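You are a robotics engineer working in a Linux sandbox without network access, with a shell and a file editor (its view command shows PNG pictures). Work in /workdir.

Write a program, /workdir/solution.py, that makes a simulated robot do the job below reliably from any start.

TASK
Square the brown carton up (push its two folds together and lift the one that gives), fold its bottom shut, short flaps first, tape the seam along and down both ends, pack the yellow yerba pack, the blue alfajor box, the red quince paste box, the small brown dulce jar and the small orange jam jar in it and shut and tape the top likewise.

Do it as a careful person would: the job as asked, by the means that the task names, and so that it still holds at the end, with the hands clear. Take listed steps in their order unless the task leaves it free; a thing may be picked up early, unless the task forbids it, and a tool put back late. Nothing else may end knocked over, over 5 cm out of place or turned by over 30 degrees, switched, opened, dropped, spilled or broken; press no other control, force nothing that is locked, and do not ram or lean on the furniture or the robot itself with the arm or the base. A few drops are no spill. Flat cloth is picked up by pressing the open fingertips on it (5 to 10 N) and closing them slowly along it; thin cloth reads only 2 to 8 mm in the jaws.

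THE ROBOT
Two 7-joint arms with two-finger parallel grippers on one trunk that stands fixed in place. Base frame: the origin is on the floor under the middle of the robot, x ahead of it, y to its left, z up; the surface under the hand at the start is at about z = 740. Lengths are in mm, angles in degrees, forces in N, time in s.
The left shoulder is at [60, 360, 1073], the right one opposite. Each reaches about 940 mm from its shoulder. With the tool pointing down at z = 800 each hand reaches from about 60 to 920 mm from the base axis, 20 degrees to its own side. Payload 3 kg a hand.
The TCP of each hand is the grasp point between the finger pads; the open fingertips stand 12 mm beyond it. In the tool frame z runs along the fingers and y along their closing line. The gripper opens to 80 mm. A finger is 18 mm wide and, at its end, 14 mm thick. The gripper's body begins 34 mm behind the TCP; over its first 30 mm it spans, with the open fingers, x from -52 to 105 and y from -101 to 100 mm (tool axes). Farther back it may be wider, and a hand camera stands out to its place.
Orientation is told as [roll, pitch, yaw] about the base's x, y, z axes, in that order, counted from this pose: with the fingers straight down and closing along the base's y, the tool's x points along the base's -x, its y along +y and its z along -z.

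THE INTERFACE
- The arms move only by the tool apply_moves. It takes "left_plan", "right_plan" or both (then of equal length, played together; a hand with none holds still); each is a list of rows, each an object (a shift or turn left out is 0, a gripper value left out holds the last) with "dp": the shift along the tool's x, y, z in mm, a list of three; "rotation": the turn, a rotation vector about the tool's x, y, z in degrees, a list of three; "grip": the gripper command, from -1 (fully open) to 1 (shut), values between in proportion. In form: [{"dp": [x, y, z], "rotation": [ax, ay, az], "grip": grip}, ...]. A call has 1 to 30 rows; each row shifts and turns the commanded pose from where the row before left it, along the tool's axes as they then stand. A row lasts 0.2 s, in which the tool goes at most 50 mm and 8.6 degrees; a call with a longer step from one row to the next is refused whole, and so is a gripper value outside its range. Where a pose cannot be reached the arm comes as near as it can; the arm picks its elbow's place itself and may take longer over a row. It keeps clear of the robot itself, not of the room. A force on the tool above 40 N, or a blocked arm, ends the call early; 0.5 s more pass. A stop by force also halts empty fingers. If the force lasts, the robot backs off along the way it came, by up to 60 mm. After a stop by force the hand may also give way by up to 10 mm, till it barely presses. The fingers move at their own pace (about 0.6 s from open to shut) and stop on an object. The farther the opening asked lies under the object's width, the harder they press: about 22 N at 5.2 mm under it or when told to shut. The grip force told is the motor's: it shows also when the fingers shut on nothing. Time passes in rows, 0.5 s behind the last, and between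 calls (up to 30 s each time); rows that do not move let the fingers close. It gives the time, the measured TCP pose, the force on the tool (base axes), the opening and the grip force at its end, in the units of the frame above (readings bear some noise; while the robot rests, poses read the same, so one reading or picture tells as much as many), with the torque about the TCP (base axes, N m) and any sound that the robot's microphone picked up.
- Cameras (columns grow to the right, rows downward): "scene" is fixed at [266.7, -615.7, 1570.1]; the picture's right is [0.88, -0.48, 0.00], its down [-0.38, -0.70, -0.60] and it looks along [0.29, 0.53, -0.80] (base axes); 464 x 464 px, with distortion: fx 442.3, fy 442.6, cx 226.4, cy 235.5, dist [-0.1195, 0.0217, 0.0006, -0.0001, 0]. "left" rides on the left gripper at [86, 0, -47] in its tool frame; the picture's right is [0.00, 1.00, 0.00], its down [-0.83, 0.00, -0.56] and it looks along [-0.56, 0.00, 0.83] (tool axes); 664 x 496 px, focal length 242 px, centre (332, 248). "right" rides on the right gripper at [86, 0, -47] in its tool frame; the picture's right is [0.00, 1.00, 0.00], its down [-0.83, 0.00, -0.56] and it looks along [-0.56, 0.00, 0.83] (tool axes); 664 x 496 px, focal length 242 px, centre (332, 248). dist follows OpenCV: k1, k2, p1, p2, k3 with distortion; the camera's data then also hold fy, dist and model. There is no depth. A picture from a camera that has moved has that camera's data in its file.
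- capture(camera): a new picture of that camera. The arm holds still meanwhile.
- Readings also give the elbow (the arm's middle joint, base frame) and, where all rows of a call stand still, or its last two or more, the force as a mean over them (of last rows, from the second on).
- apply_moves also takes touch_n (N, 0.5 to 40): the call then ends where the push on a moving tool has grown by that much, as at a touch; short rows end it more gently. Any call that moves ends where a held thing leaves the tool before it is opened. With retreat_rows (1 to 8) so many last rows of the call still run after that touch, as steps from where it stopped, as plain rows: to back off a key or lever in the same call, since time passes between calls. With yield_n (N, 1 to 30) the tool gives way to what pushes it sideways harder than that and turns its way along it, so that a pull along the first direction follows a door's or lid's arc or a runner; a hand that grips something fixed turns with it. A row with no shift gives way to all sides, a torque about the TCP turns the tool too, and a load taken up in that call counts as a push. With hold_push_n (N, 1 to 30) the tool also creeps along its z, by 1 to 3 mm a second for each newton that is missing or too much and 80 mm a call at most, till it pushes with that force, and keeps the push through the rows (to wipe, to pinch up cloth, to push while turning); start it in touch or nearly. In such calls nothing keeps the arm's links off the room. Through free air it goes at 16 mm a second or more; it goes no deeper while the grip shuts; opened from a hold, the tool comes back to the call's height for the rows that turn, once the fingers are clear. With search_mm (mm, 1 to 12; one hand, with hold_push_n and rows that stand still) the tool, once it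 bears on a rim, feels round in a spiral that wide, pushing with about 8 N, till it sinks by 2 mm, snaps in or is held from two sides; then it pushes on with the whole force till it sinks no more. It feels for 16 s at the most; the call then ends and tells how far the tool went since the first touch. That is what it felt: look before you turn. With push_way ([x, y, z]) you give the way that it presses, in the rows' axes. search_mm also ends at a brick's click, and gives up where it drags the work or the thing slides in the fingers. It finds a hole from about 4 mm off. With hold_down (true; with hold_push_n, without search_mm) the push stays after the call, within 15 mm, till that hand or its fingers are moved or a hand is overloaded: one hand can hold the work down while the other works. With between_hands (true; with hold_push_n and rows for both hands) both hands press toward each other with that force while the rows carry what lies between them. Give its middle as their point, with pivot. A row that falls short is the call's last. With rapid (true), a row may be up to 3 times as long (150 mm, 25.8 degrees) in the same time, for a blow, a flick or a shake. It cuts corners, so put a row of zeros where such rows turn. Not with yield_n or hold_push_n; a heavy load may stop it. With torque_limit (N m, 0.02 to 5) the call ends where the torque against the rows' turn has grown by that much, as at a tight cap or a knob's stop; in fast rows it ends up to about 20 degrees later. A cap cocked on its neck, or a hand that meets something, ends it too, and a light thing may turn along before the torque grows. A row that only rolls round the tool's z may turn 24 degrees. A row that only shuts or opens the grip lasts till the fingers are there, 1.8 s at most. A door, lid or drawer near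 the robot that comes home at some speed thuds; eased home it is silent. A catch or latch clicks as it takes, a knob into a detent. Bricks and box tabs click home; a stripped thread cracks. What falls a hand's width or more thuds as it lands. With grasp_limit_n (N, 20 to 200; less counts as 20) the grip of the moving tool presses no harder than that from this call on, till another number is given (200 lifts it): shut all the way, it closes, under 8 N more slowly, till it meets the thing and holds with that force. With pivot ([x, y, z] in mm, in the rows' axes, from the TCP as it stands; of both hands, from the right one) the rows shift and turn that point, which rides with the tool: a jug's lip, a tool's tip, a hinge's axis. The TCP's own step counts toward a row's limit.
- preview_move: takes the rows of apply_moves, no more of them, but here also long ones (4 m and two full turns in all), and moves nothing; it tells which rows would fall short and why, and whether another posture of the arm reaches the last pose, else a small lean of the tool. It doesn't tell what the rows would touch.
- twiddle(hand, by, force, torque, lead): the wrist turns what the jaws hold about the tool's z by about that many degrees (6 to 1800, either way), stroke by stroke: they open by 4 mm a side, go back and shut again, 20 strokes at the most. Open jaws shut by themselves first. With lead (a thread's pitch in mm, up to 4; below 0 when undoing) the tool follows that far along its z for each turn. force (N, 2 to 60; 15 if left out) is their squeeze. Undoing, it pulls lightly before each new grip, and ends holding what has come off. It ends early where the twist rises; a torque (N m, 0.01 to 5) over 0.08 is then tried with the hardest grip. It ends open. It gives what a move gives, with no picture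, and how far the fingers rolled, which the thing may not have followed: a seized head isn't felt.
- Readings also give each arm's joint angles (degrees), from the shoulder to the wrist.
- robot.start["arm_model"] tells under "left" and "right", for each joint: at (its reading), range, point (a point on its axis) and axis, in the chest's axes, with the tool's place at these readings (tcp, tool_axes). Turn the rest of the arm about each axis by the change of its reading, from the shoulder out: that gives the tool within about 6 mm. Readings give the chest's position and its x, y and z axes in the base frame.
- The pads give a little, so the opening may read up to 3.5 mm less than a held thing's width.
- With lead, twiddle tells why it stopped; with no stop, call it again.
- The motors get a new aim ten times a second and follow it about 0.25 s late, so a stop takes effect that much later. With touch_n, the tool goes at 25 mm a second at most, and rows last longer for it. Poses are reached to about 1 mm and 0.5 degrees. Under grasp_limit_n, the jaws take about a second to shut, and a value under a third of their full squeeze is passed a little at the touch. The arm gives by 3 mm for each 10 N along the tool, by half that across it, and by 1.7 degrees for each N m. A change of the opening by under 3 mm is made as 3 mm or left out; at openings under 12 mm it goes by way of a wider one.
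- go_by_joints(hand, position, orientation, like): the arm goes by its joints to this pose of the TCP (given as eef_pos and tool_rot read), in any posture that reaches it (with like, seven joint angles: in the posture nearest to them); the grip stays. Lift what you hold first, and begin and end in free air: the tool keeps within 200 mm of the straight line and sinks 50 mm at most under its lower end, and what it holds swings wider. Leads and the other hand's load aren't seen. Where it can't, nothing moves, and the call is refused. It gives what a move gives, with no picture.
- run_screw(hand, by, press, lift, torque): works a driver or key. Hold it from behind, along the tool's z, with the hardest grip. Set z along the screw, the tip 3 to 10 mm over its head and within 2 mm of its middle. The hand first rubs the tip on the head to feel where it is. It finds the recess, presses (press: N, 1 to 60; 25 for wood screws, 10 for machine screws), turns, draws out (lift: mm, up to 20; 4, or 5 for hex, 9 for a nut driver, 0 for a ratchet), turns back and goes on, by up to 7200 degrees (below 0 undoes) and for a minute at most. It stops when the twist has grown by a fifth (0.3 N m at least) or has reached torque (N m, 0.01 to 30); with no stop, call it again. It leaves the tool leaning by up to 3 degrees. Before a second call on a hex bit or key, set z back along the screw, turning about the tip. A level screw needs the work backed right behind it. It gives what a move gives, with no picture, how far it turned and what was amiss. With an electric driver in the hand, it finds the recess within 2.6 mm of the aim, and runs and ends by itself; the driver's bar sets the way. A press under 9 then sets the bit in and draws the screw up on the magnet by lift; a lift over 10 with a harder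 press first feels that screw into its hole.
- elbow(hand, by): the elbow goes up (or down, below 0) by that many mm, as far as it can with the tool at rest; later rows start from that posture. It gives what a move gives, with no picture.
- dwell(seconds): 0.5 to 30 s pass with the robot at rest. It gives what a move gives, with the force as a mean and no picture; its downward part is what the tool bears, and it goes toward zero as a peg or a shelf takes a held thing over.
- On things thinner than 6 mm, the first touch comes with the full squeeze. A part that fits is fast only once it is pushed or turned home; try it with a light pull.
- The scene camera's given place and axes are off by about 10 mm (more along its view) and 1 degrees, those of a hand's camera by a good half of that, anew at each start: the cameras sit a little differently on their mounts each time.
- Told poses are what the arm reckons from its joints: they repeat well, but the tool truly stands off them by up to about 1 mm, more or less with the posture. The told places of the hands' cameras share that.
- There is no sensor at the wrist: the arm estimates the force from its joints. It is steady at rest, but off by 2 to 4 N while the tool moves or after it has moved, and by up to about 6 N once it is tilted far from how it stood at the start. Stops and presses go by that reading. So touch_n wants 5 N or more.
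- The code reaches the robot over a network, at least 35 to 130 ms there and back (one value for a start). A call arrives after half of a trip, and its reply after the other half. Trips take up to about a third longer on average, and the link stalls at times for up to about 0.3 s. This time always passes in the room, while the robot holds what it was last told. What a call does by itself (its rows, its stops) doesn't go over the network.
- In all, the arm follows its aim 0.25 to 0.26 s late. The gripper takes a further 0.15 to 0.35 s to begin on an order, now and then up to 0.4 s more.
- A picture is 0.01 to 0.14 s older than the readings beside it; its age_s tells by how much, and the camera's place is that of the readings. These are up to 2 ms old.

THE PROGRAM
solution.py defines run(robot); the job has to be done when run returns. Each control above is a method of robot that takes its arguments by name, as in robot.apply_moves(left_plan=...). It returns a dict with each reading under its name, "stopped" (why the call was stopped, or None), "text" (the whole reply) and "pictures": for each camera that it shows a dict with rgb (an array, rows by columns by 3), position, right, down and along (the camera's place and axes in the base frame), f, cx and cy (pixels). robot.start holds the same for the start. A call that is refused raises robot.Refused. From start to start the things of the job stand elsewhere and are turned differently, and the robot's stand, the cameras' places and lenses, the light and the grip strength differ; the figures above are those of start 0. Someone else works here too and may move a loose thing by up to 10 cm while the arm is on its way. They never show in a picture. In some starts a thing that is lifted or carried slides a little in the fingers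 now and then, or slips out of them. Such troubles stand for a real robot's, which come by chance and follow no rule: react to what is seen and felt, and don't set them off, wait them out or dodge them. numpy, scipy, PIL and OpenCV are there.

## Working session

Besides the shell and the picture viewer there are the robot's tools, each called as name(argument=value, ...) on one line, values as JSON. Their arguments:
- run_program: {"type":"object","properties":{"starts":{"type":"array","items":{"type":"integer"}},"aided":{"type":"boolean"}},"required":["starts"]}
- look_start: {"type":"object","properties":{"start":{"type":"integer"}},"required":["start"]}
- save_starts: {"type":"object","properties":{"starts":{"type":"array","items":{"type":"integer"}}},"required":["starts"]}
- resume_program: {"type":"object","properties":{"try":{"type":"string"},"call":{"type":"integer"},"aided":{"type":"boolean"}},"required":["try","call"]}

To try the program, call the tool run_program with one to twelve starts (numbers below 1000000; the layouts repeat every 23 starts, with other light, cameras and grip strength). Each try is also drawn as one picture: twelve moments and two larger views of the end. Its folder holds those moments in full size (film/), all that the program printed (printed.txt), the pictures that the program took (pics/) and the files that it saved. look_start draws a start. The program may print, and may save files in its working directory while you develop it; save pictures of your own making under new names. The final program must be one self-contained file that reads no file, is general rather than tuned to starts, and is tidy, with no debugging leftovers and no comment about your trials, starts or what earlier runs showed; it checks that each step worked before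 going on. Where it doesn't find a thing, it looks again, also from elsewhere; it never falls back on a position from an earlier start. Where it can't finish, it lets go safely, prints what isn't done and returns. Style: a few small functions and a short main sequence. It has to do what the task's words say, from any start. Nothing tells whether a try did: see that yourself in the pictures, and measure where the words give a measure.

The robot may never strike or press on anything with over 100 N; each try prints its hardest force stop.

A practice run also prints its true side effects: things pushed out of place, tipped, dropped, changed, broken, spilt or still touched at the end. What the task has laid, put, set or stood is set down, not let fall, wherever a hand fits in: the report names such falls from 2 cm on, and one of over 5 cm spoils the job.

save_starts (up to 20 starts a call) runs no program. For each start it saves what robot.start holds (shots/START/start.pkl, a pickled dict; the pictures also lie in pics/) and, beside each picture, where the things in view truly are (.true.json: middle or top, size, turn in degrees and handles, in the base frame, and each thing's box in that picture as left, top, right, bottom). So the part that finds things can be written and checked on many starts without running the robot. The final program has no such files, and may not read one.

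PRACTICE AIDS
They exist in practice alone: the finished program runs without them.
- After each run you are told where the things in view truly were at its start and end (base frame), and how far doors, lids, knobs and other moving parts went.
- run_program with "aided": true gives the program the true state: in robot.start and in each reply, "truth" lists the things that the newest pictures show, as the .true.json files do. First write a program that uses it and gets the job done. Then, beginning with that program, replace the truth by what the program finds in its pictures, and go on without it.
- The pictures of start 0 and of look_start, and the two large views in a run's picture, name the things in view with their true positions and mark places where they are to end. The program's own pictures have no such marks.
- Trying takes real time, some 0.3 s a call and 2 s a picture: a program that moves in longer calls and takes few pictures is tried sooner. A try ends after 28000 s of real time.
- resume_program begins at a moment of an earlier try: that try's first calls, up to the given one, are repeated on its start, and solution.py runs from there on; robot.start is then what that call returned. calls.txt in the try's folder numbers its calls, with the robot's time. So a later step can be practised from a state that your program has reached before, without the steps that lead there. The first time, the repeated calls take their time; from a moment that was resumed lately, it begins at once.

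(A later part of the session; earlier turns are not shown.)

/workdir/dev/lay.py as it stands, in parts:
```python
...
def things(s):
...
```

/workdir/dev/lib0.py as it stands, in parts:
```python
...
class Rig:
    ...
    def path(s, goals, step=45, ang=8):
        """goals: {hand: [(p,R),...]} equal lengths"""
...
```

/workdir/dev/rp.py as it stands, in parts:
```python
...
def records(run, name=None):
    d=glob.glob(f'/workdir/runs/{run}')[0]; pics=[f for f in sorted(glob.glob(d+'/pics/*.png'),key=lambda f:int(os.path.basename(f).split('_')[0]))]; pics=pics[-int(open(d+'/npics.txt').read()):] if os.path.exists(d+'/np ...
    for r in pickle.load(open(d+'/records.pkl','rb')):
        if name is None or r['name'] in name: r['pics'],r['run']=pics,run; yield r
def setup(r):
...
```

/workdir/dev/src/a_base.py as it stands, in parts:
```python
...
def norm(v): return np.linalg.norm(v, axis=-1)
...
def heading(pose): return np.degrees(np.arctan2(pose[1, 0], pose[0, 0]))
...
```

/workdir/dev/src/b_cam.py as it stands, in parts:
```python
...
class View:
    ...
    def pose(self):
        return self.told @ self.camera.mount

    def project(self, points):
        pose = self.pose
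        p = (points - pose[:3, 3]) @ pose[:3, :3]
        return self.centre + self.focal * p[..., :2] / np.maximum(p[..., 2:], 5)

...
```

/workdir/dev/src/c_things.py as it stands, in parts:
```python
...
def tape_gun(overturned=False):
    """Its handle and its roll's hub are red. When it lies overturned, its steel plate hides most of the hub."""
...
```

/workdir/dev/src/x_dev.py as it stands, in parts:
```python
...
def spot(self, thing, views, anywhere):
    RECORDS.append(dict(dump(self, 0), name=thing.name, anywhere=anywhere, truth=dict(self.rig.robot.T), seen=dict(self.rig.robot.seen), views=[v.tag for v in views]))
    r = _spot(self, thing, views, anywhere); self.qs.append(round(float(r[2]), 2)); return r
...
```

run_program(starts=[1019,1020,1031,18,21,17], aided=true)

```text
start 1019: the program ran to its end; ended at 1467 s after 929 calls; force stops 0; side effects: none; picture: runs/101_start1019/film.png
truly, at the start (base frame, mm): brown carton middle [621.0, -280.0, 742.0], turned -86.0 degrees; yellow yerba pack middle [667.0, 82.0, 775.0], turned -128.0 degrees; brown carton inside top [577.0, -284.0, 823.0], turned -86.0 degrees; blue alfajor box middle [739.0, 25.0, 771.0], turned -128.0 degrees; red quince paste box middle [561.0, 166.0, 767.0], turned -128.0 degrees; small brown dulce jar middle [640.0, 169.0, 779.0], turned -128.0 degrees; small orange jam jar middle [576.0, 88.0, 779.0], turned -128.0 degrees; green parts tray middle [656.0, 90.0, 746.0], turned -128.0 degrees; brown carton back bottom flap middle [543.0, -447.0, 751.0], turned to 0.0 degrees (shut 90.0, open 0.0); brown carton front bottom flap middle [530.0, -287.0, 742.0], turned to 0.0 degrees (shut 90.0, open 0.0); brown carton left bottom flap middle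 [531.0, -247.0, 748.0], turned to 0.0 degrees (shut 90.0, open 0.0); brown carton back wall middle [634.0, -440.0, 751.0], turned to 178.0 degrees (shut 90.0, open 0.0); brown carton left wall middle [618.0, -240.0, 748.0], turned to 2.0 degrees (shut 90.0, open 0.0); brown carton back top flap middle [725.0, -433.0, 751.0], turned to 0.0 degrees (shut 90.0, open 0.0); brown carton front top flap middle [712.0, -273.0, 742.0], turned to 0.0 degrees (shut 90.0, open 0.0); brown carton left top flap middle [705.0, -233.0, 748.0], turned to 0.0 degrees (shut 90.0, open 0.0)
truly, at the end (base frame, mm): brown carton middle [522.0, -124.0, 792.0], turned 28.0 degrees; brown carton right top flap middle [636.0, -159.0, 839.0], turned to 89.8 degrees (shut 90.0, open 0.0); brown carton left top flap middle [490.0, -231.0, 839.0], turned to 89.8 degrees (shut 90.0, open 0.0); brown carton front top flap middle [541.0, -160.0, 843.0], turned to 90.1 degrees (shut 90.0, open 0.0); brown carton back top flap middle [585.0, -230.0, 843.0], turned to 90.0 degrees (shut 90.0, open 0.0); brown carton right wall middle [671.0, -138.0, 792.0], turned to 87.6 degrees (shut 90.0, open 0.0); brown carton left wall middle [455.0, -251.0, 792.0], turned to 87.6 degrees (shut 90.0, open 0.0); green parts tray middle [656.0, 90.0, 746.0], turned -128.0 degrees; brown carton back wall middle [604.0, -266.0, 792.0], turned to 92.4 degrees (shut 90.0, open 0.0); red tape gun middle [678.0, -660.0, 769.0], turned 18.0 degrees
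truly, parts that move: brown carton back bottom flap turns from 90 (shut) to 0 (open) degrees: 0 at the start, 0 to 90.2 on the way, 90 at the end; brown carton front bottom flap turns from 90 (shut) to 0 (open) degrees: 0 at the start, 0 to 90.3 on the way, 90 at the end; brown carton left bottom flap turns from 90 (shut) to 0 (open) degrees: 0 at the start, 0 to 164.6 on the way, 89.7 at the end; brown carton back wall turns from 90 (shut) to 0 (open) degrees: 178 at the start, 45.7 to 178 on the way, 92.4 at the end; brown carton left wall turns from 90 (shut) to 0 (open) degrees: 2 at the start, 2 to 134.3 on the way, 87.6 at the end; brown carton back top flap turns from 90 (shut) to 0 (open) degrees: 0 at the start, -66.8 to 90 on the way, 90 at the end; brown carton front top flap turns from 90 (shut) to 0 (open) degrees: 0 at the start, -64.2 to 90.1 on the way, 90.1 at the end; brown carton left top flap turns from 90 (shut) to 0 (open) degrees: 0 at the start, 0 to 99.5 on the way, 89.8 at the end
Trying to tape the bottom: dropped on purpose.
all done 929 1480

start 1020: the program ran to its end; ended at 1681 s after 1085 calls; force stops 0; side effects: none; picture: runs/101_start1020/film.png
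truly, at the start (base frame, mm): brown carton middle [495.0, -171.0, 742.0], turned -89.0 degrees; yellow yerba pack middle [616.0, 177.0, 775.0], turned 124.0 degrees; brown carton inside top [450.0, -172.0, 823.0], turned -89.0 degrees; blue alfajor box middle [540.0, 125.0, 771.0], turned 124.0 degrees; red quince paste box middle [728.0, 252.0, 767.0], turned 124.0 degrees; small brown dulce jar middle [707.0, 175.0, 779.0], turned 124.0 degrees; small orange jam jar middle [650.0, 262.0, 779.0], turned 124.0 degrees; green parts tray middle [627.0, 184.0, 746.0], turned 124.0 degrees; brown carton back wall middle [497.0, -331.0, 751.0], turned to 178.0 degrees (shut 90.0, open 0.0); brown carton back bottom flap middle [405.0, -332.0, 751.0], turned to 0.0 degrees (shut 90.0, open 0.0); brown carton back top flap middle [588.0, -330.0, 751.0], turned to 0.0 degrees (shut 90.0, open 0.0); brown carton left wall middle [494.0, -131.0, 748.0], turned to 2.0 degrees (shut 90.0, open 0.0); brown carton front bottom flap middle [403.0, -172.0, 742.0], turned to 0.0 degrees (shut 90.0, open 0.0); brown carton left bottom flap middle [407.0, -132.0, 748.0], turned to 0.0 degrees (shut 90.0, open 0.0); brown carton front top flap middle [586.0, -170.0, 742.0], turned to 0.0 degrees (shut 90.0, open 0.0); brown carton left top flap middle [582.0, -130.0, 748.0], turned to 0.0 degrees (shut 90.0, open 0.0)
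truly, at the end (base frame, mm): brown carton middle [489.0, -86.0, 792.0], turned 34.0 degrees; red tape gun middle [578.0, -530.0, 769.0], turned 7.0 degrees; brown carton front top flap middle [511.0, -120.0, 843.0], turned to 90.1 degrees (shut 90.0, open 0.0); brown carton back wall middle [586.0, -218.0, 792.0], turned to 92.4 degrees (shut 90.0, open 0.0); brown carton right top flap middle [605.0, -108.0, 839.0], turned to 89.8 degrees (shut 90.0, open 0.0); green parts tray middle [627.0, 184.0, 746.0], turned 124.0 degrees; brown carton left wall middle [436.0, -220.0, 792.0], turned to 87.6 degrees (shut 90.0, open 0.0); brown carton back top flap middle [563.0, -184.0, 843.0], turned to 90.1 degrees (shut 90.0, open 0.0); brown carton left top flap middle [469.0, -196.0, 839.0], turned to 89.8 degrees (shut 90.0, open 0.0); brown carton right wall middle [638.0, -84.0, 792.0], turned to 87.6 degrees (shut 90.0, open 0.0); carton leaflet middle [890.0, -257.0, 873.0], turned -87.0 degrees
truly, parts that move: brown carton back wall turns from 90 (shut) to 0 (open) degrees: 178 at the start, 46.1 to 178 on the way, 92.4 at the end; brown carton back bottom flap turns from 90 (shut) to 0 (open) degrees: 0 at the start, 0 to 90.3 on the way, 90 at the end; brown carton back top flap turns from 90 (shut) to 0 (open) degrees: 0 at the start, -66.3 to 90.1 on the way, 90.1 at the end; brown carton left wall turns from 90 (shut) to 0 (open) degrees: 2 at the start, 2 to 133.9 on the way, 87.6 at the end; brown carton front bottom flap turns from 90 (shut) to 0 (open) degrees: 0 at the start, 0 to 90.3 on the way, 90 at the end; brown carton left bottom flap turns from 90 (shut) to 0 (open) degrees: 0 at the start, 0 to 164.8 on the way, 89.7 at the end; brown carton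 front top flap turns from 90 (shut) to 0 (open) degrees: 0 at the start, -65.3 to 90.1 on the way, 90.1 at the end; brown carton left top flap turns from 90 (shut) to 0 (open) degrees: 0 at the start, -1.1 to 98.8 on the way, 89.8 at the end
Trying to tape the bottom: stopped in row 30 (right hand): the held thing left the tool; the commanded pose is now the measured one.
Trying to tape the bottom: stopped in row 19 (right hand): the force on the tool changed by as much as was asked; the commanded pose now lies on the row's line, as far along as the tool got.
Trying to tape the bottom: stopped in row 19 (right hand): the force on the tool changed by as much as was asked; the commanded pose now lies on the row's line, as far along as the tool got.
Trying to tape the top: stopped in row 6 (right hand): the held thing left the tool; the commanded pose is now the measured one.
Trying to tape the top: dropped on purpose.
all done 1085 1596

start 1031: the program ran to its end; ended at 909 s after 730 calls; force stops 0; side effects: none; picture: runs/101_start1031/film.png
truly, at the start (base frame, mm): brown carton middle [651.0, -203.0, 742.0], turned -90.0 degrees; yellow yerba pack middle [669.0, 169.0, 775.0], turned 13.0 degrees; brown carton inside top [606.0, -203.0, 823.0], turned -90.0 degrees; blue alfajor box middle [648.0, 258.0, 771.0], turned 13.0 degrees; red quince paste box middle [700.0, 37.0, 767.0], turned 13.0 degrees; small brown dulce jar middle [636.0, 83.0, 779.0], turned 13.0 degrees; small orange jam jar middle [737.0, 108.0, 779.0], turned 13.0 degrees; brown carton left bottom flap middle [563.0, -163.0, 748.0], turned to 0.0 degrees (shut 90.0, open 0.0); brown carton front bottom flap middle [560.0, -204.0, 742.0], turned to 0.0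 degrees (shut 90.0, open 0.0); brown carton back bottom flap middle [561.0, -363.0, 751.0], turned to 0.0 degrees (shut 90.0, open 0.0); brown carton left wall middle [651.0, -163.0, 748.0], turned to 2.0 degrees (shut 90.0, open 0.0); brown carton back wall middle [652.0, -363.0, 751.0], turned to 178.0 degrees (shut 90.0, open 0.0); green parts tray middle [672.0, 156.0, 746.0], turned 13.0 degrees; brown carton left top flap middle [738.0, -162.0, 748.0], turned to 0.0 degrees (shut 90.0, open 0.0); brown carton front top flap middle [742.0, -202.0, 742.0], turned to 0.0 degrees (shut 90.0, open 0.0); brown carton back top flap middle [744.0, -362.0, 751.0], turned to 0.0 degrees (shut 90.0, open 0.0)
truly, at the end (base frame, mm): brown carton middle [557.0, -51.0, 871.0], turned -168.0 degrees; yellow yerba pack middle [669.0, 169.0, 775.0], turned 13.0 degrees; brown carton inside top [574.0, -131.0, 916.0], turned -168.0 degrees; blue alfajor box middle [648.0, 258.0, 771.0], turned 13.0 degrees; red quince paste box middle [700.0, 37.0, 767.0], turned 13.0 degrees; small brown dulce jar middle [636.0, 83.0, 779.0], turned 13.0 degrees; small orange jam jar middle [737.0, 108.0, 779.0], turned 13.0 degrees; brown carton right bottom flap middle [492.0, -151.0, 918.0], turned to 90.4 degrees (shut 90.0, open 0.0); brown carton back bottom flap middle [577.0, -173.0, 922.0], turned to 90.2 degrees (shut 90.0, open 0.0); brown carton right wall middle [452.0, -158.0, 871.0], turned to 87.6 degrees (shut 90.0, open 0.0); brown carton back wall middle [586.0, -213.0, 871.0], turned to 92.4 degrees (shut 90.0, open 0.0); brown carton front bottom flap middle [566.0, -91.0, 922.0], turned to 90.3 degrees (shut 90.0, open 0.0); brown carton left bottom flap middle [650.0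, -113.0, 918.0], turned to 90.0 degrees (shut 90.0, open 0.0); red tape gun middle [416.0, -303.0, 767.0], turned 4.0 degrees; brown carton right top flap middle [452.0, -158.0, 784.0], turned to -0.0 degrees (shut 90.0, open 0.0); brown carton back top flap middle [586.0, -213.0, 780.0], turned to -0.4 degrees (shut 90.0, open 0.0)
truly, parts that move: brown carton left bottom flap turns from 90 (shut) to 0 (open) degrees: 0 at the start, 0 to 164.6 on the way, 90 at the end; brown carton front bottom flap turns from 90 (shut) to 0 (open) degrees: 0 at the start, 0 to 90.3 on the way, 90.3 at the end; brown carton back bottom flap turns from 90 (shut) to 0 (open) degrees: 0 at the start, 0 to 90.2 on the way, 90.2 at the end; brown carton left wall turns from 90 (shut) to 0 (open) degrees: 2 at the start, 2 to 134.1 on the way, 87.6 at the end; brown carton back wall turns from 90 (shut) to 0 (open) degrees: 178 at the start, 45.9 to 178 on the way, 92.4 at the end; brown carton left top flap turns from 90 (shut) to 0 (open) degrees: 0 at the start, 0 to 0 on the way, 0 at the end; brown carton front top flap turns from 90 (shut) to 0 (open) degrees: 0 at the start, 0 to 1.7 on the way, 1.3 at the end; brown carton back top flap turns from 90 (shut) to 0 (open) degrees: 0 at the start, -0.4 to 0.8 on the way, -0.4 at the end
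Trying to tape the bottom: dropped on purpose.
Trying to tape the bottom: the tape gun is not to be found.
Trying to tape the bottom: the tape gun is not to be found.
Trying to tape the bottom: the tape gun is not to be found.
Trying to tape the bottom: the tape gun is not to be found.
Trying to tape the bottom: the tape gun is not to be found.
Trying to tape the bottom: the tape gun is not to be found.
failed at tape the bottom 727 Trouble('gave up')

start 18: the program ran to its end; ended at 891 s after 698 calls; force stops 0; side effects: parcel gun on the floor; picture: runs/101_start18/film.png
truly, at the start (base frame, mm): brown carton middle [564.0, -245.0, 742.0], turned -81.0 degrees; yellow yerba pack middle [733.0, 24.0, 775.0], turned 90.0 degrees; brown carton inside top [519.0, -252.0, 823.0], turned -81.0 degrees; blue alfajor box middle [641.0, 24.0, 771.0], turned 90.0 degrees; red quince paste box middle [868.0, 23.0, 767.0], turned 90.0 degrees; small brown dulce jar middle [808.0, -28.0, 779.0], turned 90.0 degrees; small orange jam jar middle [808.0, 76.0, 779.0], turned 90.0 degrees; green parts tray middle [746.0, 24.0, 746.0], turned 90.0 degrees; brown carton left bottom flap middle [471.0, -219.0, 748.0], turned to 0.0 degrees (shut 90.0, open 0.0); brown carton front bottom flap middle [473.0, -259.0, 742.0], turned to 0.0 degrees (shut 90.0, open 0.0); brown carton left wall middle [557.0, -205.0, 748.0], turned to 2.0 degrees (shut 90.0, open 0.0); brown carton back bottom flap middle [498.0, -417.0, 751.0], turned to 0.0 degrees (shut 90.0, open 0.0); brown carton back wall middle [588.0, -403.0, 751.0], turned to 178.0 degrees (shut 90.0, open 0.0); brown carton left top flap middle [644.0, -192.0, 748.0], turned to 0.0 degrees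 (shut 90.0, open 0.0); brown carton front top flap middle [654.0, -231.0, 742.0], turned to 0.0 degrees (shut 90.0, open 0.0); brown carton back top flap middle [678.0, -389.0, 751.0], turned to 0.0 degrees (shut 90.0, open 0.0)
truly, at the end (base frame, mm): brown carton middle [525.0, -159.0, 871.0], turned -152.0 degrees; yellow yerba pack middle [733.0, 24.0, 775.0], turned 90.0 degrees; brown carton inside top [564.0, -231.0, 916.0], turned -152.0 degrees; blue alfajor box middle [641.0, 24.0, 771.0], turned 90.0 degrees; red quince paste box middle [868.0, 23.0, 767.0], turned 90.0 degrees; small brown dulce jar middle [808.0, -28.0, 779.0], turned 90.0 degrees; small orange jam jar middle [808.0, 76.0, 779.0], turned 90.0 degrees; brown carton right bottom flap middle [490.0, -272.0, 917.0], turned to 91.2 degrees (shut 90.0, open 0.0); brown carton back bottom flap middle [578.0, -270.0, 922.0], turned to 90.2 degrees (shut 90.0, open 0.0); brown carton front bottom flap middle [544.0, -195.0, 922.0], turned to 90.3 degrees (shut 90.0, open 0.0); brown carton right wall middle [454.0, -290.0, 871.0], turned to 87.6 degrees (shut 90.0, open 0.0); brown carton back wall middle [597.0, -306.0, 871.0], turned to 92.4 degrees (shut 90.0, open 0.0); brown carton left bottom flap middle [632.0, -192.0, 918.0], turned to 90.6 degrees (shut 90.0, open 0.0); brown carton right top flap middle [454.0, -290.0, 784.0], turned to -0.0 degrees (shut 90.0, open 0.0); brown carton left wall middle [668.0, -175.0, 871.0], turned to 87.6 degrees (shut 90.0, open 0.0); brown carton front top flap middle [525.0, -160.0, 780.0], turned to 1.7 degrees (shut 90.0, open 0.0)
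truly, parts that move: brown carton left bottom flap turns from 90 (shut) to 0 (open) degrees: 0 at the start, 0 to 165.2 on the way, 90.6 at the end; brown carton front bottom flap turns from 90 (shut) to 0 (open) degrees: 0 at the start, 0 to 90.3 on the way, 90.3 at the end; brown carton left wall turns from 90 (shut) to 0 (open) degrees: 2 at the start, 2 to 134.1 on the way, 87.6 at the end; brown carton back bottom flap turns from 90 (shut) to 0 (open) degrees: 0 at the start, 0 to 90.3 on the way, 90.2 at the end; brown carton back wall turns from 90 (shut) to 0 (open) degrees: 178 at the start, 45.9 to 178 on the way, 92.4 at the end; brown carton left top flap turns from 90 (shut) to 0 (open) degrees: 0 at the start, 0 to 0 on the way, -0 at the end; brown carton front top flap turns from 90 (shut) to 0 (open) degrees: 0 at the start, -0.2 to 1.9 on the way, 1.7 at the end; brown carton back top flap turns from 90 (shut) to 0 (open) degrees: 0 at the start, 0 to 2.1 on the way, 1 at the end
Trying to tape the bottom: dropped on purpose.
Trying to tape the bottom: the tape gun is not to be found.
Trying to tape the bottom: the tape gun is not to be found.
Trying to tape the bottom: the tape gun is not to be found.
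Trying to tape the bottom: the tape gun is not to be found.
Trying to tape the bottom: the tape gun is not to be found.
Trying to tape the bottom: the tape gun is not to be found.
failed at tape the bottom 695 Trouble('gave up')

start 21: the program ran to its end; ended at 1443 s after 887 calls; force stops 0; side effects: none; picture: runs/101_start21/film.png
truly, at the start (base frame, mm): brown carton middle [669.0, -41.0, 742.0], turned -96.0 degrees; yellow yerba pack middle [826.0, 294.0, 775.0], turned 8.0 degrees; brown carton inside top [625.0, -37.0, 823.0], turned -96.0 degrees; blue alfajor box middle [813.0, 385.0, 771.0], turned 8.0 degrees; red quince paste box middle [846.0, 160.0, 767.0], turned 8.0 degrees; small brown dulce jar middle [786.0, 212.0, 779.0], turned 8.0 degrees; small orange jam jar middle [888.0, 227.0, 779.0], turned 8.0 degrees; brown carton back bottom flap middle [563.0, -191.0, 751.0], turned to 0.0 degrees (shut 90.0, open 0.0); brown carton front bottom flap middle [578.0, -32.0, 742.0], turned to 0.0 degrees (shut 90.0, open 0.0); brown carton back wall middle [654.0, -200.0, 751.0], turned to 178.0 degrees (shut 90.0, open 0.0); brown carton left bottom flap middle [586.0, 7.0, 748.0], turned to 0.0 degrees (shut 90.0, open 0.0); brown carton left wall middle [673.0, -1.0, 748.0], turned to 2.0 degrees (shut 90.0, open 0.0); brown carton back top flap middle [745.0, -209.0, 751.0], turned to 0.0 degrees (shut 90.0, open 0.0); brown carton front top flap middle [760.0, -50.0, 742.0], turned to 0.0 degrees (shut 90.0, open 0.0); brown carton left top flap middle [760.0, -9.0, 748.0], turned to 0.0 degrees (shut 90.0, open 0.0); green parts tray middle [828.0, 281.0, 746.0], turned 8.0 degrees
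truly, at the end (base frame, mm): brown carton middle [556.0, -106.0, 792.0], turned 22.0 degrees; red tape gun middle [716.0, -455.0, 769.0], turned -20.0 degrees; brown carton back top flap middle [607.0, -218.0, 843.0], turned to 90.1 degrees (shut 90.0, open 0.0); brown carton left top flap middle [513.0, -210.0, 839.0], turned to 89.8 degrees (shut 90.0, open 0.0); brown carton right top flap middle [665.0, -153.0, 839.0], turned to 89.8 degrees (shut 90.0, open 0.0); brown carton left wall middle [476.0, -226.0, 792.0], turned to 87.6 degrees (shut 90.0, open 0.0); brown carton right wall middle [702.0, -136.0, 792.0], turned to 87.6 degrees (shut 90.0, open 0.0); brown carton front top flap middle [571.0, -144.0, 843.0], turned to 90.1 degrees (shut 90.0, open 0.0)
truly, parts that move: brown carton back bottom flap turns from 90 (shut) to 0 (open) degrees: 0 at the start, 0 to 90.3 on the way, 90 at the end; brown carton front bottom flap turns from 90 (shut) to 0 (open) degrees: 0 at the start, -0.1 to 90.3 on the way, 90 at the end; brown carton back wall turns from 90 (shut) to 0 (open) degrees: 178 at the start, 46 to 178 on the way, 92.4 at the end; brown carton left bottom flap turns from 90 (shut) to 0 (open) degrees: 0 at the start, 0 to 165 on the way, 89.7 at the end; brown carton left wall turns from 90 (shut) to 0 (open) degrees: 2 at the start, 2 to 134 on the way, 87.6 at the end; brown carton back top flap turns from 90 (shut) to 0 (open) degrees: 0 at the start, -66.2 to 90.1 on the way, 90.1 at the end; brown carton front top flap turns from 90 (shut) to 0 (open) degrees: 0 at the start, -64.3 to 90.2 on the way, 90.1 at the end; brown carton left top flap turns from 90 (shut) to 0 (open) degrees: 0 at the start, 0 to 99.7 on the way, 89.8 at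 the end
Trying to tape the bottom: the carton has been moved.
Trying to tape the top: dropped on purpose.
all done 887 1537

start 17: the program ran to its end; ended at 1568 s after 1316 calls; force stops 0; side effects: none; picture: runs/101_start17/film.png
truly, at the start (base frame, mm): brown carton middle [474.0, -175.0, 742.0], turned -94.0 degrees; yellow yerba pack middle [486.0, 148.0, 775.0], turned 109.0 degrees; brown carton inside top [429.0, -172.0, 823.0], turned -94.0 degrees; blue alfajor box middle [399.0, 118.0, 771.0], turned 109.0 degrees; red quince paste box middle [614.0, 192.0, 767.0], turned 109.0 degrees; small brown dulce jar middle [574.0, 123.0, 779.0], turned 109.0 degrees; small orange jam jar middle [540.0, 222.0, 779.0], turned 109.0 degrees; carton leaflet middle [724.0, -236.0, 873.0], turned -89.0 degrees; brown carton front top flap middle [565.0, -181.0, 742.0], turned to 0.0 degrees (shut 90.0, open 0.0); brown carton left top flap middle [564.0, -141.0, 748.0], turned to 0.0 degrees (shut 90.0, open 0.0); brown carton back top flap middle [555.0, -340.0, 751.0], turned to 0.0 degrees (shut 90.0, open 0.0); brown carton left wall middle [477.0, -135.0, 748.0], turned to 2.0 degrees (shut 90.0, open 0.0); brown carton back wall middle [464.0, -335.0, 751.0], turned to 178.0 degrees (shut 90.0, open 0.0); brown carton left bottom flap middle [389.0, -129.0, 748.0], turned to 0.0 degrees (shut 90.0, open 0.0); brown carton front bottom flap middle [383.0, -169.0, 742.0], turned to 0.0 degrees (shut 90.0, open 0.0); brown carton back bottom flap middle [372.0, -329.0, 751.0], turned to 0.0 degrees (shut 90.0, open 0.0)
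truly, at the end (base frame, mm): brown carton middle [398.0, -76.0, 871.0], turned -130.0 degrees; yellow yerba pack middle [486.0, 148.0, 775.0], turned 109.0 degrees; brown carton inside top [460.0, -129.0, 916.0], turned -130.0 degrees; blue alfajor box middle [399.0, 118.0, 771.0], turned 109.0 degrees; red quince paste box middle [614.0, 192.0, 767.0], turned 109.0 degrees; small brown dulce jar middle [574.0, 123.0, 779.0], turned 109.0 degrees; small orange jam jar middle [540.0, 222.0, 779.0], turned 109.0 degrees; brown carton right bottom flap middle [407.0, -195.0, 918.0], turned to 90.0 degrees (shut 90.0, open 0.0); brown carton back bottom flap middle [488.0, -161.0, 922.0], turned to 90.2 degrees (shut 90.0, open 0.0); brown carton right wall middle [380.0, -225.0, 871.0], turned to 87.6 degrees (shut 90.0, open 0.0); brown carton back wall middle [519.0, -187.0, 871.0], turned to 92.4 degrees (shut 90.0, open 0.0); brown carton front bottom flap middle [429.0, -102.0, 922.0], turned to 90.3 degrees (shut 90.0, open 0.0); brown carton left bottom flap middle [510.0, -69.0, 918.0], turned to 90.4 degrees (shut 90.0, open 0.0); brown carton left wall middle [537.0, -39.0, 871.0], turned to 87.6 degrees (shut 90.0, open 0.0); brown carton right top flap middle [380.0, -224.0, 784.0], turned to -0.0 degrees (shut 90.0, open 0.0); brown carton back top flap middle [518.0, -187.0, 780.0], turned to 0.6 degrees (shut 90.0, open 0.0)
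truly, parts that move: brown carton front top flap turns from 90 (shut) to 0 (open) degrees: 0 at the start, 0 to 1.3 on the way, 1 at the end; brown carton left top flap turns from 90 (shut) to 0 (open) degrees: 0 at the start, 0 to 0 on the way, -0 at the end; brown carton back top flap turns from 90 (shut) to 0 (open) degrees: 0 at the start, -0.3 to 1.1 on the way, 0.6 at the end; brown carton left wall turns from 90 (shut) to 0 (open) degrees: 2 at the start, 2 to 134.4 on the way, 87.6 at the end; brown carton back wall turns from 90 (shut) to 0 (open) degrees: 178 at the start, 45.6 to 178 on the way, 92.4 at the end; brown carton left bottom flap turns from 90 (shut) to 0 (open) degrees: 0 at the start, 0 to 165.1 on the way, 90.4 at the end; brown carton front bottom flap turns from 90 (shut) to 0 (open) degrees: 0 at the start, -0.1 to 90.3 on the way, 90.3 at the end; brown carton back bottom flap turns from 90 (shut) to 0 (open) degrees: 0 at the start, 0 to 90.2 on the way, 90.2 at the end
Trying to tape the bottom: dropped on purpose.
Trying to tape the bottom: the fingers have missed the tape gun.
Trying to tape the bottom: the tape gun is not where it was seen.
Trying to tape the bottom: the tape gun is not to be found.
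Trying to tape the bottom: the fingers have missed the tape gun.
Trying to tape the bottom: the tape gun is not where it was seen.
Trying to tape the bottom: the tape gun is not to be found.
failed at tape the bottom 1313 Trouble('gave up')
```

```bash
cd /workdir/runs; for s in 1019 1020 1031 18 21 17; do echo == $s; grep '^GUN\|^F.*gun\|^Q\|^RETRY' 101_start$s/log.txt | cut -c1-130 | awk 'NR>2 && NR<24'; done
```

```text
== 1019
GUN 253 dropped [664.0, -625.0, 1108.0] [[575.0, -659.0, 1116.0]] 11.0 16 [1045.0, 1171.0]
RETRY 253 dropped on purpose
F 335 tape gun [ 570. -828.   11.]  [0.8] err [ 2.1 -1.7] -1.0 
Q [0.8, 0.4, 0.98]
GUN 401 recovered [562.0, -704.0, 769.0] [[482.0, -756.0, 769.0]] 22.0 0 [740.0, 798.0]
F 407 tape gun [ 563. -704.   23.]  [0.94] err [-0.6  0.3] -0.6 
GUN 419 after [670.0, -659.0, 769.0] [[591.0, -711.0, 769.0]] 23.0 0 [740.0, 798.0]
F 736 tape gun [ 671. -659.   23.]  [0.96] err [-1.1  0.7] 0.0 
GUN 748 flipped [588.0, -672.0, 767.0] [[493.0, -670.0, 760.0]] 10.0 176 [726.0, 809.0]
F 809 tape gun [ 586. -670.   11.]  [0.78] err [ 2.  -1.9] -0.5 
Q [0.78, 0.41, 0.96]
GUN 875 recovered [561.0, -705.0, 769.0] [[481.0, -758.0, 769.0]] 23.0 0 [740.0, 798.0]
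F 880 tape gun [ 562. -705.   23.]  [0.94] err [-0.8  0.5] -0.1 
GUN 929 after [678.0, -660.0, 769.0] [[595.0, -706.0, 769.0]] 18.0 0 [740.0, 798.0]
== 1020
GUN 224 flipped [539.0, -522.0, 767.0] [[450.0, -489.0, 761.0]] -10.0 176 [727.0, 808.0]
F 285 tape gun [ 537. -521.   -9.]  [0.78] err [ 2.2 -1.1] -1.1 
RETRY 289 stopped in row 30 (right hand): the held thing left the tool; the commanded pose is now the measured one
Q [0.39, 0.94]
GUN 362 recovered [709.0, -464.0, 769.0] [[787.0, -519.0, 769.0]] 134.0 0 [740.0, 798.0]
F 369 tape gun [ 709. -464.  135.]  [0.97] err [ 0.2 -0. ] -0.6 
RETRY 370 stopped in row 19 (right hand): the force on the tool changed by as much as was asked; the commanded pose now lies on th
Q [0.34, 0.94]
GUN 442 recovered [709.0, -464.0, 769.0] [[787.0, -519.0, 769.0]] 134.0 0 [740.0, 798.0]
F 449 tape gun [ 709. -464.  135.]  [0.97] err [-0.   0.1] -0.6 
RETRY 450 stopped in row 19 (right hand): the force on the tool changed by as much as was asked; the commanded pose now lies on th
Q [0.35, 0.93]
GUN 522 recovered [709.0, -464.0, 769.0] [[787.0, -519.0, 769.0]] 134.0 0 [740.0, 798.0]
F 529 tape gun [ 709. -464.  135.]  [0.94] err [0.3 0.1] -0.6 
GUN 584 after [578.0, -530.0, 769.0] [[487.0, -559.0, 769.0]] 7.0 0 [740.0, 798.0]
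F 875 tape gun [ 577. -530.    7.]  [0.97] err [0.8 0.2] -0.4 
RETRY 878 stopped in row 6 (right hand): the held thing left the tool; the commanded pose is now the measured one
Q [0.31, 0.91]
GUN 948 recovered [592.0, -574.0, 769.0] [[526.0, -643.0, 769.0]] 36.0 0 [740.0, 798.0]
F 953 tape gun [ 591. -575.   36.]  [0.97] err [0.9 0.3] -0.3 
GUN 988 dropped [630.0, -588.0, 769.0] [[544.0, -629.0, 769.0]] 15.0 0 [740.0, 798.0]
== 1031
GUN 250 dropped [562.0, -501.0, 1106.0] [[471.0, -513.0, 1131.0]] -2.0 31 [1006.0, 1207.0]
RETRY 250 dropped on purpose
RETRY 334 the tape gun is not to be found
RETRY 415 the tape gun is not to be found
RETRY 496 the tape gun is not to be found
RETRY 577 the tape gun is not to be found
RETRY 652 the tape gun is not to be found
RETRY 727 the tape gun is not to be found
== 18
GUN 243 dropped [552.0, -650.0, 1106.0] [[459.0, -664.0, 1121.0]] -2.0 20 [1029.0, 1183.0]
RETRY 243 dropped on purpose
RETRY 320 the tape gun is not to be found
RETRY 395 the tape gun is not to be found
RETRY 470 the tape gun is not to be found
RETRY 545 the tape gun is not to be found
RETRY 620 the tape gun is not to be found
RETRY 695 the tape gun is not to be found
== 21
GUN 221 flipped [713.0, -452.0, 767.0] [[649.0, -381.0, 761.0]] -38.0 176 [727.0, 808.0]
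F 283 tape gun [ 716. -446.  -36.]  [0.65] err [ 1.2 -6.7] -1.9 
Q [0.65, 0.29, 0.98]
GUN 350 recovered [640.0, -427.0, 769.0] [[546.0, -409.0, 769.0]] -21.0 0 [740.0, 798.0]
F 356 tape gun [ 639. -427.  -21.]  [0.92] err [0.7 0.3] 0.1 
RETRY 380 the carton has been moved
F 407 tape gun [ 714. -455.  -21.]  [0.95] err [0.2 1.4] -0.4 
GUN 461 after [716.0, -455.0, 769.0] [[622.0, -439.0, 769.0]] -20.0 0 [740.0, 798.0]
F 751 tape gun [ 715. -455.  -20.]  [0.95] err [0.9 0.4] -0.0 
GUN 788 dropped [740.0, -502.0, 769.0] [[648.0, -526.0, 769.0]] 4.0 0 [740.0, 798.0]
RETRY 788 dropped on purpose
Q [0.36, 0.97]
GUN 870 recovered [740.0, -502.0, 769.0] [[648.0, -526.0, 769.0]] 4.0 0 [740.0, 798.0]
F 875 tape gun [ 740. -503.    4.]  [0.93] err [0.2 1.2] -0.1 
GUN 887 after [716.0, -455.0, 769.0] [[623.0, -439.0, 769.0]] -20.0 0 [740.0, 798.0]
== 17
GUN 299 dropped [429.0, -555.0, 1106.0] [[334.0, -548.0, 1115.0]] -15.0 8 [1054.0, 1158.0]
RETRY 299 dropped on purpose
F 388 tape gun [ 402. -729.  -33.]  [0.3, 0.2] err [ 0.2 23.1] 3.8 
F 398 tape gun [ 402. -729.  -33.]  [0.41, 0.36] err [ 0.2 23.1] 3.8 
F 403 tape gun [ 402. -729.  -33.]  [0.38, 0.22] err [ 0.2 23.1] 3.8 
F 453 tape gun [ 402. -729.  -33.]  [0.49, 0.49] err [ 0.4 23.3] 3.9 age20 
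RETRY 463 the fingers have missed the tape gun
F 550 tape gun [ 401. -729.  -35.]  [0.39, 0.16] err [ 0.4 23.2] 4.5 
F 557 tape gun [ 423. -711.  -18.]  [0.49, 0.39] err [-7.5 -1.8] -12.3 
F 562 tape gun [ 423. -711.  -18.]  [0.18, 0.41] err [-7.5 -1.8] -12.3 
F 567 tape gun [ 423. -711.  -18.]  [0.41, 0.38] err [-7.5 -1.8] -12.3 
F 572 tape gun [ 423. -711.  -18.]  [0.39, 0.31] err [-7.5 -1.8] -12.3 
F 622 tape gun [ 402. -729.  -35.]  [0.48, 0.48] err [-0.1 23.4] 4.8 age20 
F 628 tape gun [ 402. -729.  -35.]  [0.39, 0.2] err [-0.1 23.4] 4.8 
F 635 tape gun [ 422. -710.  -18.]  [0.4, 0.49] err [-6.8 -1.7] -11.9 
F 640 tape gun [ 273. -613.  149.]  [0.37, 0.51] err [-171.7    9.7] 1.1 
F 647 tape gun [ 273. -613.  149.]  [0.35, 0.21] err [-171.7    9.7] 1.1 
F 654 tape gun [ 420. -705.  -18.]  [0.38, 0.5] err [-3.1 -6.2] -11.9 
RETRY 654 the tape gun is not where it was seen
RETRY 731 the tape gun is not to be found
F 817 tape gun [ 283. -601.  142.]  [0.22, 0.22] err [-170.6    5.1] 7.9 
```

```bash
cd /workdir/runs; grep -B9 -A1 '^RETRY 380' 101_start21/log.txt | cut -c1-200; grep '^F.*carton' 101_start21/log.txt | sed -n 5,9p | cut -c1-150; echo; grep -B6 '^RETRY 289' 101_start1020/log.txt | cut -c1-150; for n in 370 450; do grep -B3 "^RETRY $n" 101_start1020/log.txt | cut -c1-120; done; grep -A3 '^F 529' 101_start1020/log.txt | cut -c1-120;  grep '^F.*carton' 101_start1020/log.txt | sed -n 7,9p | cut -c1-150; cd /workdir/dev; export OMP_NUM_THREADS=1; cat > /tmp/t2.py <<'EOF'
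import sys; sys.path.insert(0,'/workdir/dev')
from rp import *
import warnings; warnings.simplefilter('ignore')
tiles=[]
for run,n in (('101_start1031',300),('101_start17',340)):
    r=[r for r in records(run,['tape gun']) if r['n']>n and len(r['views'])==12][0]; sc,V=setup(r); t=r['truth']['red tape gun']; print(t)
    for o in (0,1):
        g=sc.things['tape gun']=tape_gun(o); p,_,q=sc.spot(g,V,True); print(o,p[:2,3],heading(p),q)
    c=np.array(t['centre']); row=[]
    for v in sorted(V,key=lambda v:norm(v.pose[:3,3]-c)):
        u=v.project(c)
        if 0<u[0]<664 and 0<u[1]<496:
            M=np.float32([[1.5,0,130-1.5*u[0]],[0,1.5,130-1.5*u[1]]]); im=v.rgb.copy(); im[v.hidden>0]//=2; row.append(cv2.warpAffine(im,M,(260,260)))
    tiles.append(np.hstack((row+[0*row[0]]*6)[:6]))
cv2.imwrite('/tmp/q.png',np.vstack(tiles)[...,::-1])
EOF
python3 /tmp/t2.py
```

```text
  371 apply [40,16,3,98,-1,66,63] l [0,1,0] [0,1,-6] 79.8 22.1 
  372 apply [-57,-23,45,136,35,63,-100] r [0,0,0] [-1,0,-3] 79.8 22.1 
  373 go_by left [-1,0,0] [-2,0,-4] 79.8 22.1 
  374 go_by left [0,0,1] [-2,0,-3] 79.8 22.1 
  375 go_by left [0,1,0] [-2,0,-3] 79.8 22.1 
  376 go_by left [0,0,0] [-2,0,-4] 79.8 22.1 
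  377 go_by left [0,0,0] [-2,-1,-4] 79.8 22.1 
  378 apply [17,26,7,83,12,70,-91] l [0,0,0] [-2,-1,-4] 79.8 22.1 
F 380 carton [ 599. -153.   17.] [45. 43. 91. 88.] [0.45, 0.48] err [4.8 3. ] -0.2 Bb43 Bf42 Bl90 Br89 Tb-1 Tf2 Tl0 Tr-0 w88
RETRY 380 the carton has been moved
  381 dwell  [0,0,0] [-2,-1,-3] 79.8 22.1 
F 139 carton [ 632. -112.   95.] [-1. -1.  1. -0.] [0.85] err [-0.1  1.2] 0.2 Bb0 Bf0 Bl0 Br-0 Tb-0 Tf0 Tl0 Tr-0 w90
F 167 carton [ 632. -114.   95.] [-0.  0. 94. 87.] [0.87] err [0.7 1.1] -0.1 Bb0 Bf0 Bl91 Br89 Tb0 Tf1 Tl0 Tr-0 w89
F 184 carton [ 602. -166.   20.] [ 1. -3. 85. 82.] [0.75] err [-3.   0.3] 0.8 Bb0 Bf-0 Bl91 Br89 Tb0 Tf0 Tl0 Tr-0 w88
F 203 carton [ 602. -166.   20.] [43. 42. 88. 88.] [0.67] err [-2.4  2.1] 0.1 Bb43 Bf43 Bl91 Br89 Tb-0 Tf1 Tl0 Tr-0 w88
F 380 carton [ 599. -153.   17.] [45. 43. 91. 88.] [0.45, 0.48] err [4.8 3. ] -0.2 Bb43 Bf42 Bl90 Br89 Tb-1 Tf2 Tl0 Tr-0 w88

F 285 tape gun [ 537. -521.   -9.]  [0.78] err [ 2.2 -1.1] -1.1 
  286 apply [86,-41,-123,150,-83,34,46] r [0,1,-2] [-2,-1,1] 80.0 54.0 
  287 apply [87,-41,-123,150,-83,34,47] r [0,1,-2] [0,-4,0] 80.0 22.0 
  288 apply [40,-52,-51,146,-39,76,23] r [0,1,-2] [0,-1,-6] 80.0 22.0 
  289 apply [74,-60,-72,125,-58,84,-76] r [0,1,-2] [0,-2,1] 80.0 9.3 stopped in row 30 (right hand): the held thing left the tool; the commanded pose 
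TROUBLE ['stopped in row 30 (right hand): the held thing left the tool; the commanded pose is now the measured one'] [ 27. -22.   2. 140.   2.  52.  -
RETRY 289 stopped in row 30 (right hand): the held thing left the tool; the commanded pose is now the measured one
  368 apply [-12,38,2,89,-2,53,-144] r [1,0,-2] [1,0,0] 80.0 55.0 
F 369 tape gun [ 709. -464.  135.]  [0.97] err [ 0.2 -0. ] -0.6 
  370 apply [-16,59,6,68,6,70,-150] r [1,0,-2] [-1,-1,-1] 80.0 55.0 stopped in row 19 (right hand): the force on the too
RETRY 370 stopped in row 19 (right hand): the force on the tool changed by as much as was asked; the commanded pose now 
  448 apply [-12,38,2,90,-2,53,-144] r [0,0,-2] [0,-1,-1] 80.0 55.0 
F 449 tape gun [ 709. -464.  135.]  [0.97] err [-0.   0.1] -0.6 
  450 apply [-16,59,5,68,6,68,-151] r [1,0,-2] [-1,-1,0] 80.0 55.0 stopped in row 19 (right hand): the force on the tool
RETRY 450 stopped in row 19 (right hand): the force on the tool changed by as much as was asked; the commanded pose now 
F 529 tape gun [ 709. -464.  135.]  [0.94] err [0.3 0.1] -0.6 
  530 apply [-16,60,6,68,6,68,-150] r [1,1,0] [-2,-2,2] 80.0 55.0 
  531 apply [-16,60,5,68,6,68,-150] r [1,1,0] [0,-1,4] 80.0 22.0 
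  532 apply [-16,65,6,42,4,90,-148] r [1,1,0] [1,-2,-4] 80.0 22.0 
F 187 carton [ 545. -152.   33.] [-0.  1. 93. 80.] [0.78] err [-2.3 -0. ] 0.3 Bb0 Bf-0 Bl91 Br91 Tb0 Tf0 Tl0 Tr-0 w88
F 206 carton [ 541. -156.   33.] [46. 44. 88. 87.] [0.76] err [3.4 0.6] 0.3 Bb43 Bf43 Bl91 Br91 Tb0 Tf1 Tl0 Tr-0 w88
F 307 carton [ 544. -154.   33.] [45. 45. 88. 86.] [0.82] err [-0.1  0.4] 0.3 Bb43 Bf43 Bl91 Br91 Tb0 Tf1 Tl0 Tr-0 w88
{'name': 'red tape gun', 'centre': [416.0, -303.0, 767.0], 'size': [307.0, 125.0, 58.0], 'yaw': 4.0, 'tilt': 174, 'foot_top_z': [721.0, 812.0], 'handles': [[322.0, -292.0, 757.0]]}
0 [665.8 229.4] 71.44392422546652 0.0
1 [ 934.4 -409.7] -87.64269153955227 0.0
{'name': 'red tape gun', 'centre': [415.0, -710.0, 786.0], 'size': [307.0, 125.0, 58.0], 'yaw': -29.0, 'tilt': 90, 'foot_top_z': [706.0, 865.0], 'handles': [[335.0, -667.0, 758.0]]}
0 [ 258.4 -626.5] 144.95242168214742 0.26646706586826346
1 [ 402.3 -729.3] -32.78351330668092 0.4812286689419795
```

View /tmp/q.png

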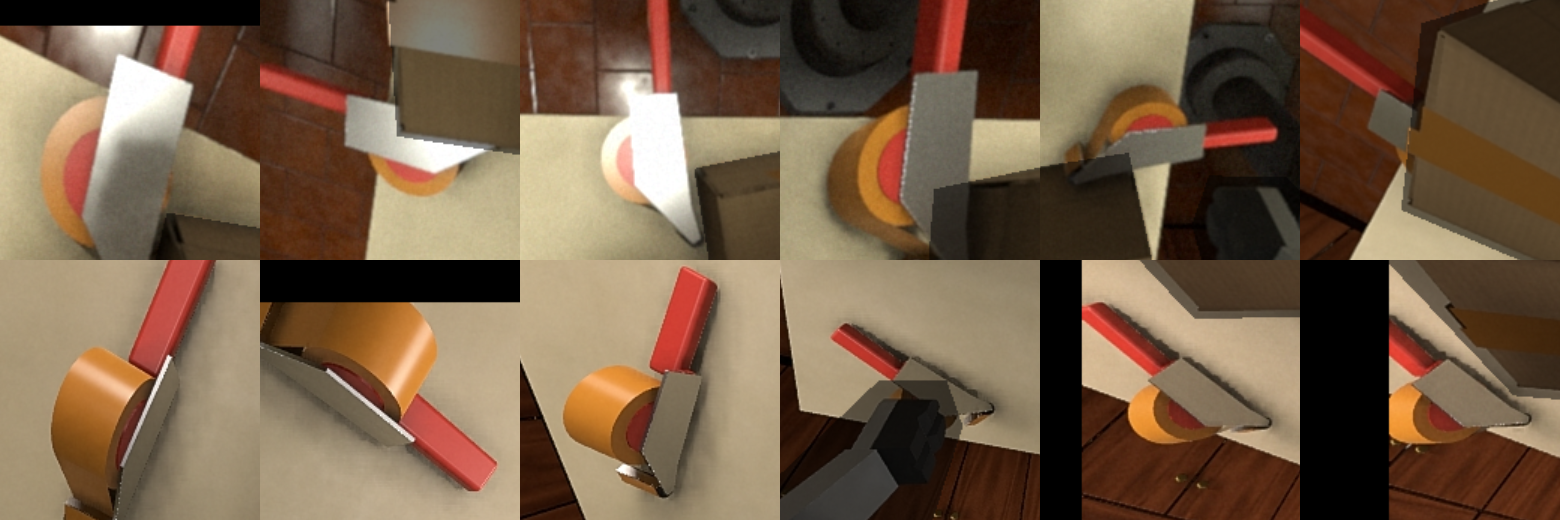

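```bash
cd /workdir/dev && cat fin.sh && ./fin.sh && wc /workdir/solution.py && awk 'length>120' /workdir/solution.py | wc -l && ls /workdir /workdir/runs | tail -40
```

```text
#!/bin/bash
cd /workdir/dev/src; cat a_base.py b_cam.py c_things.py d_scene.py e_plans.py f_steps.py > /workdir/solution.py
python3 -c "compile(open('/workdir/solution.py').read(),'s','exec')"; wc -l /workdir/solution.py; md5sum /workdir/solution.py
1697 /workdir/solution.py
c1017fb794080462593a3993d9723af8  /workdir/solution.py
 1697 11392 87726 /workdir/solution.py
0
093_start27
093_start44
093_start49
093_start51
093_start52
093_start57
093_start60
093_start61
093_start62
093_start68
093_start69
093_start70
094_start1014
094_start1016
094_start1019
094_start1020
094_start1021
094_start1022
094_start1024
094_start1025
094_start1029
094_start1030
094_start1031
094_start1032
095_start1031
096_start1031
097_start1031
098_start1031
099_start2
099_start4
100_start17
100_start18
100_start21
100_start4
101_start1019
101_start1020
101_start1031
101_start17
101_start18
101_start21
```

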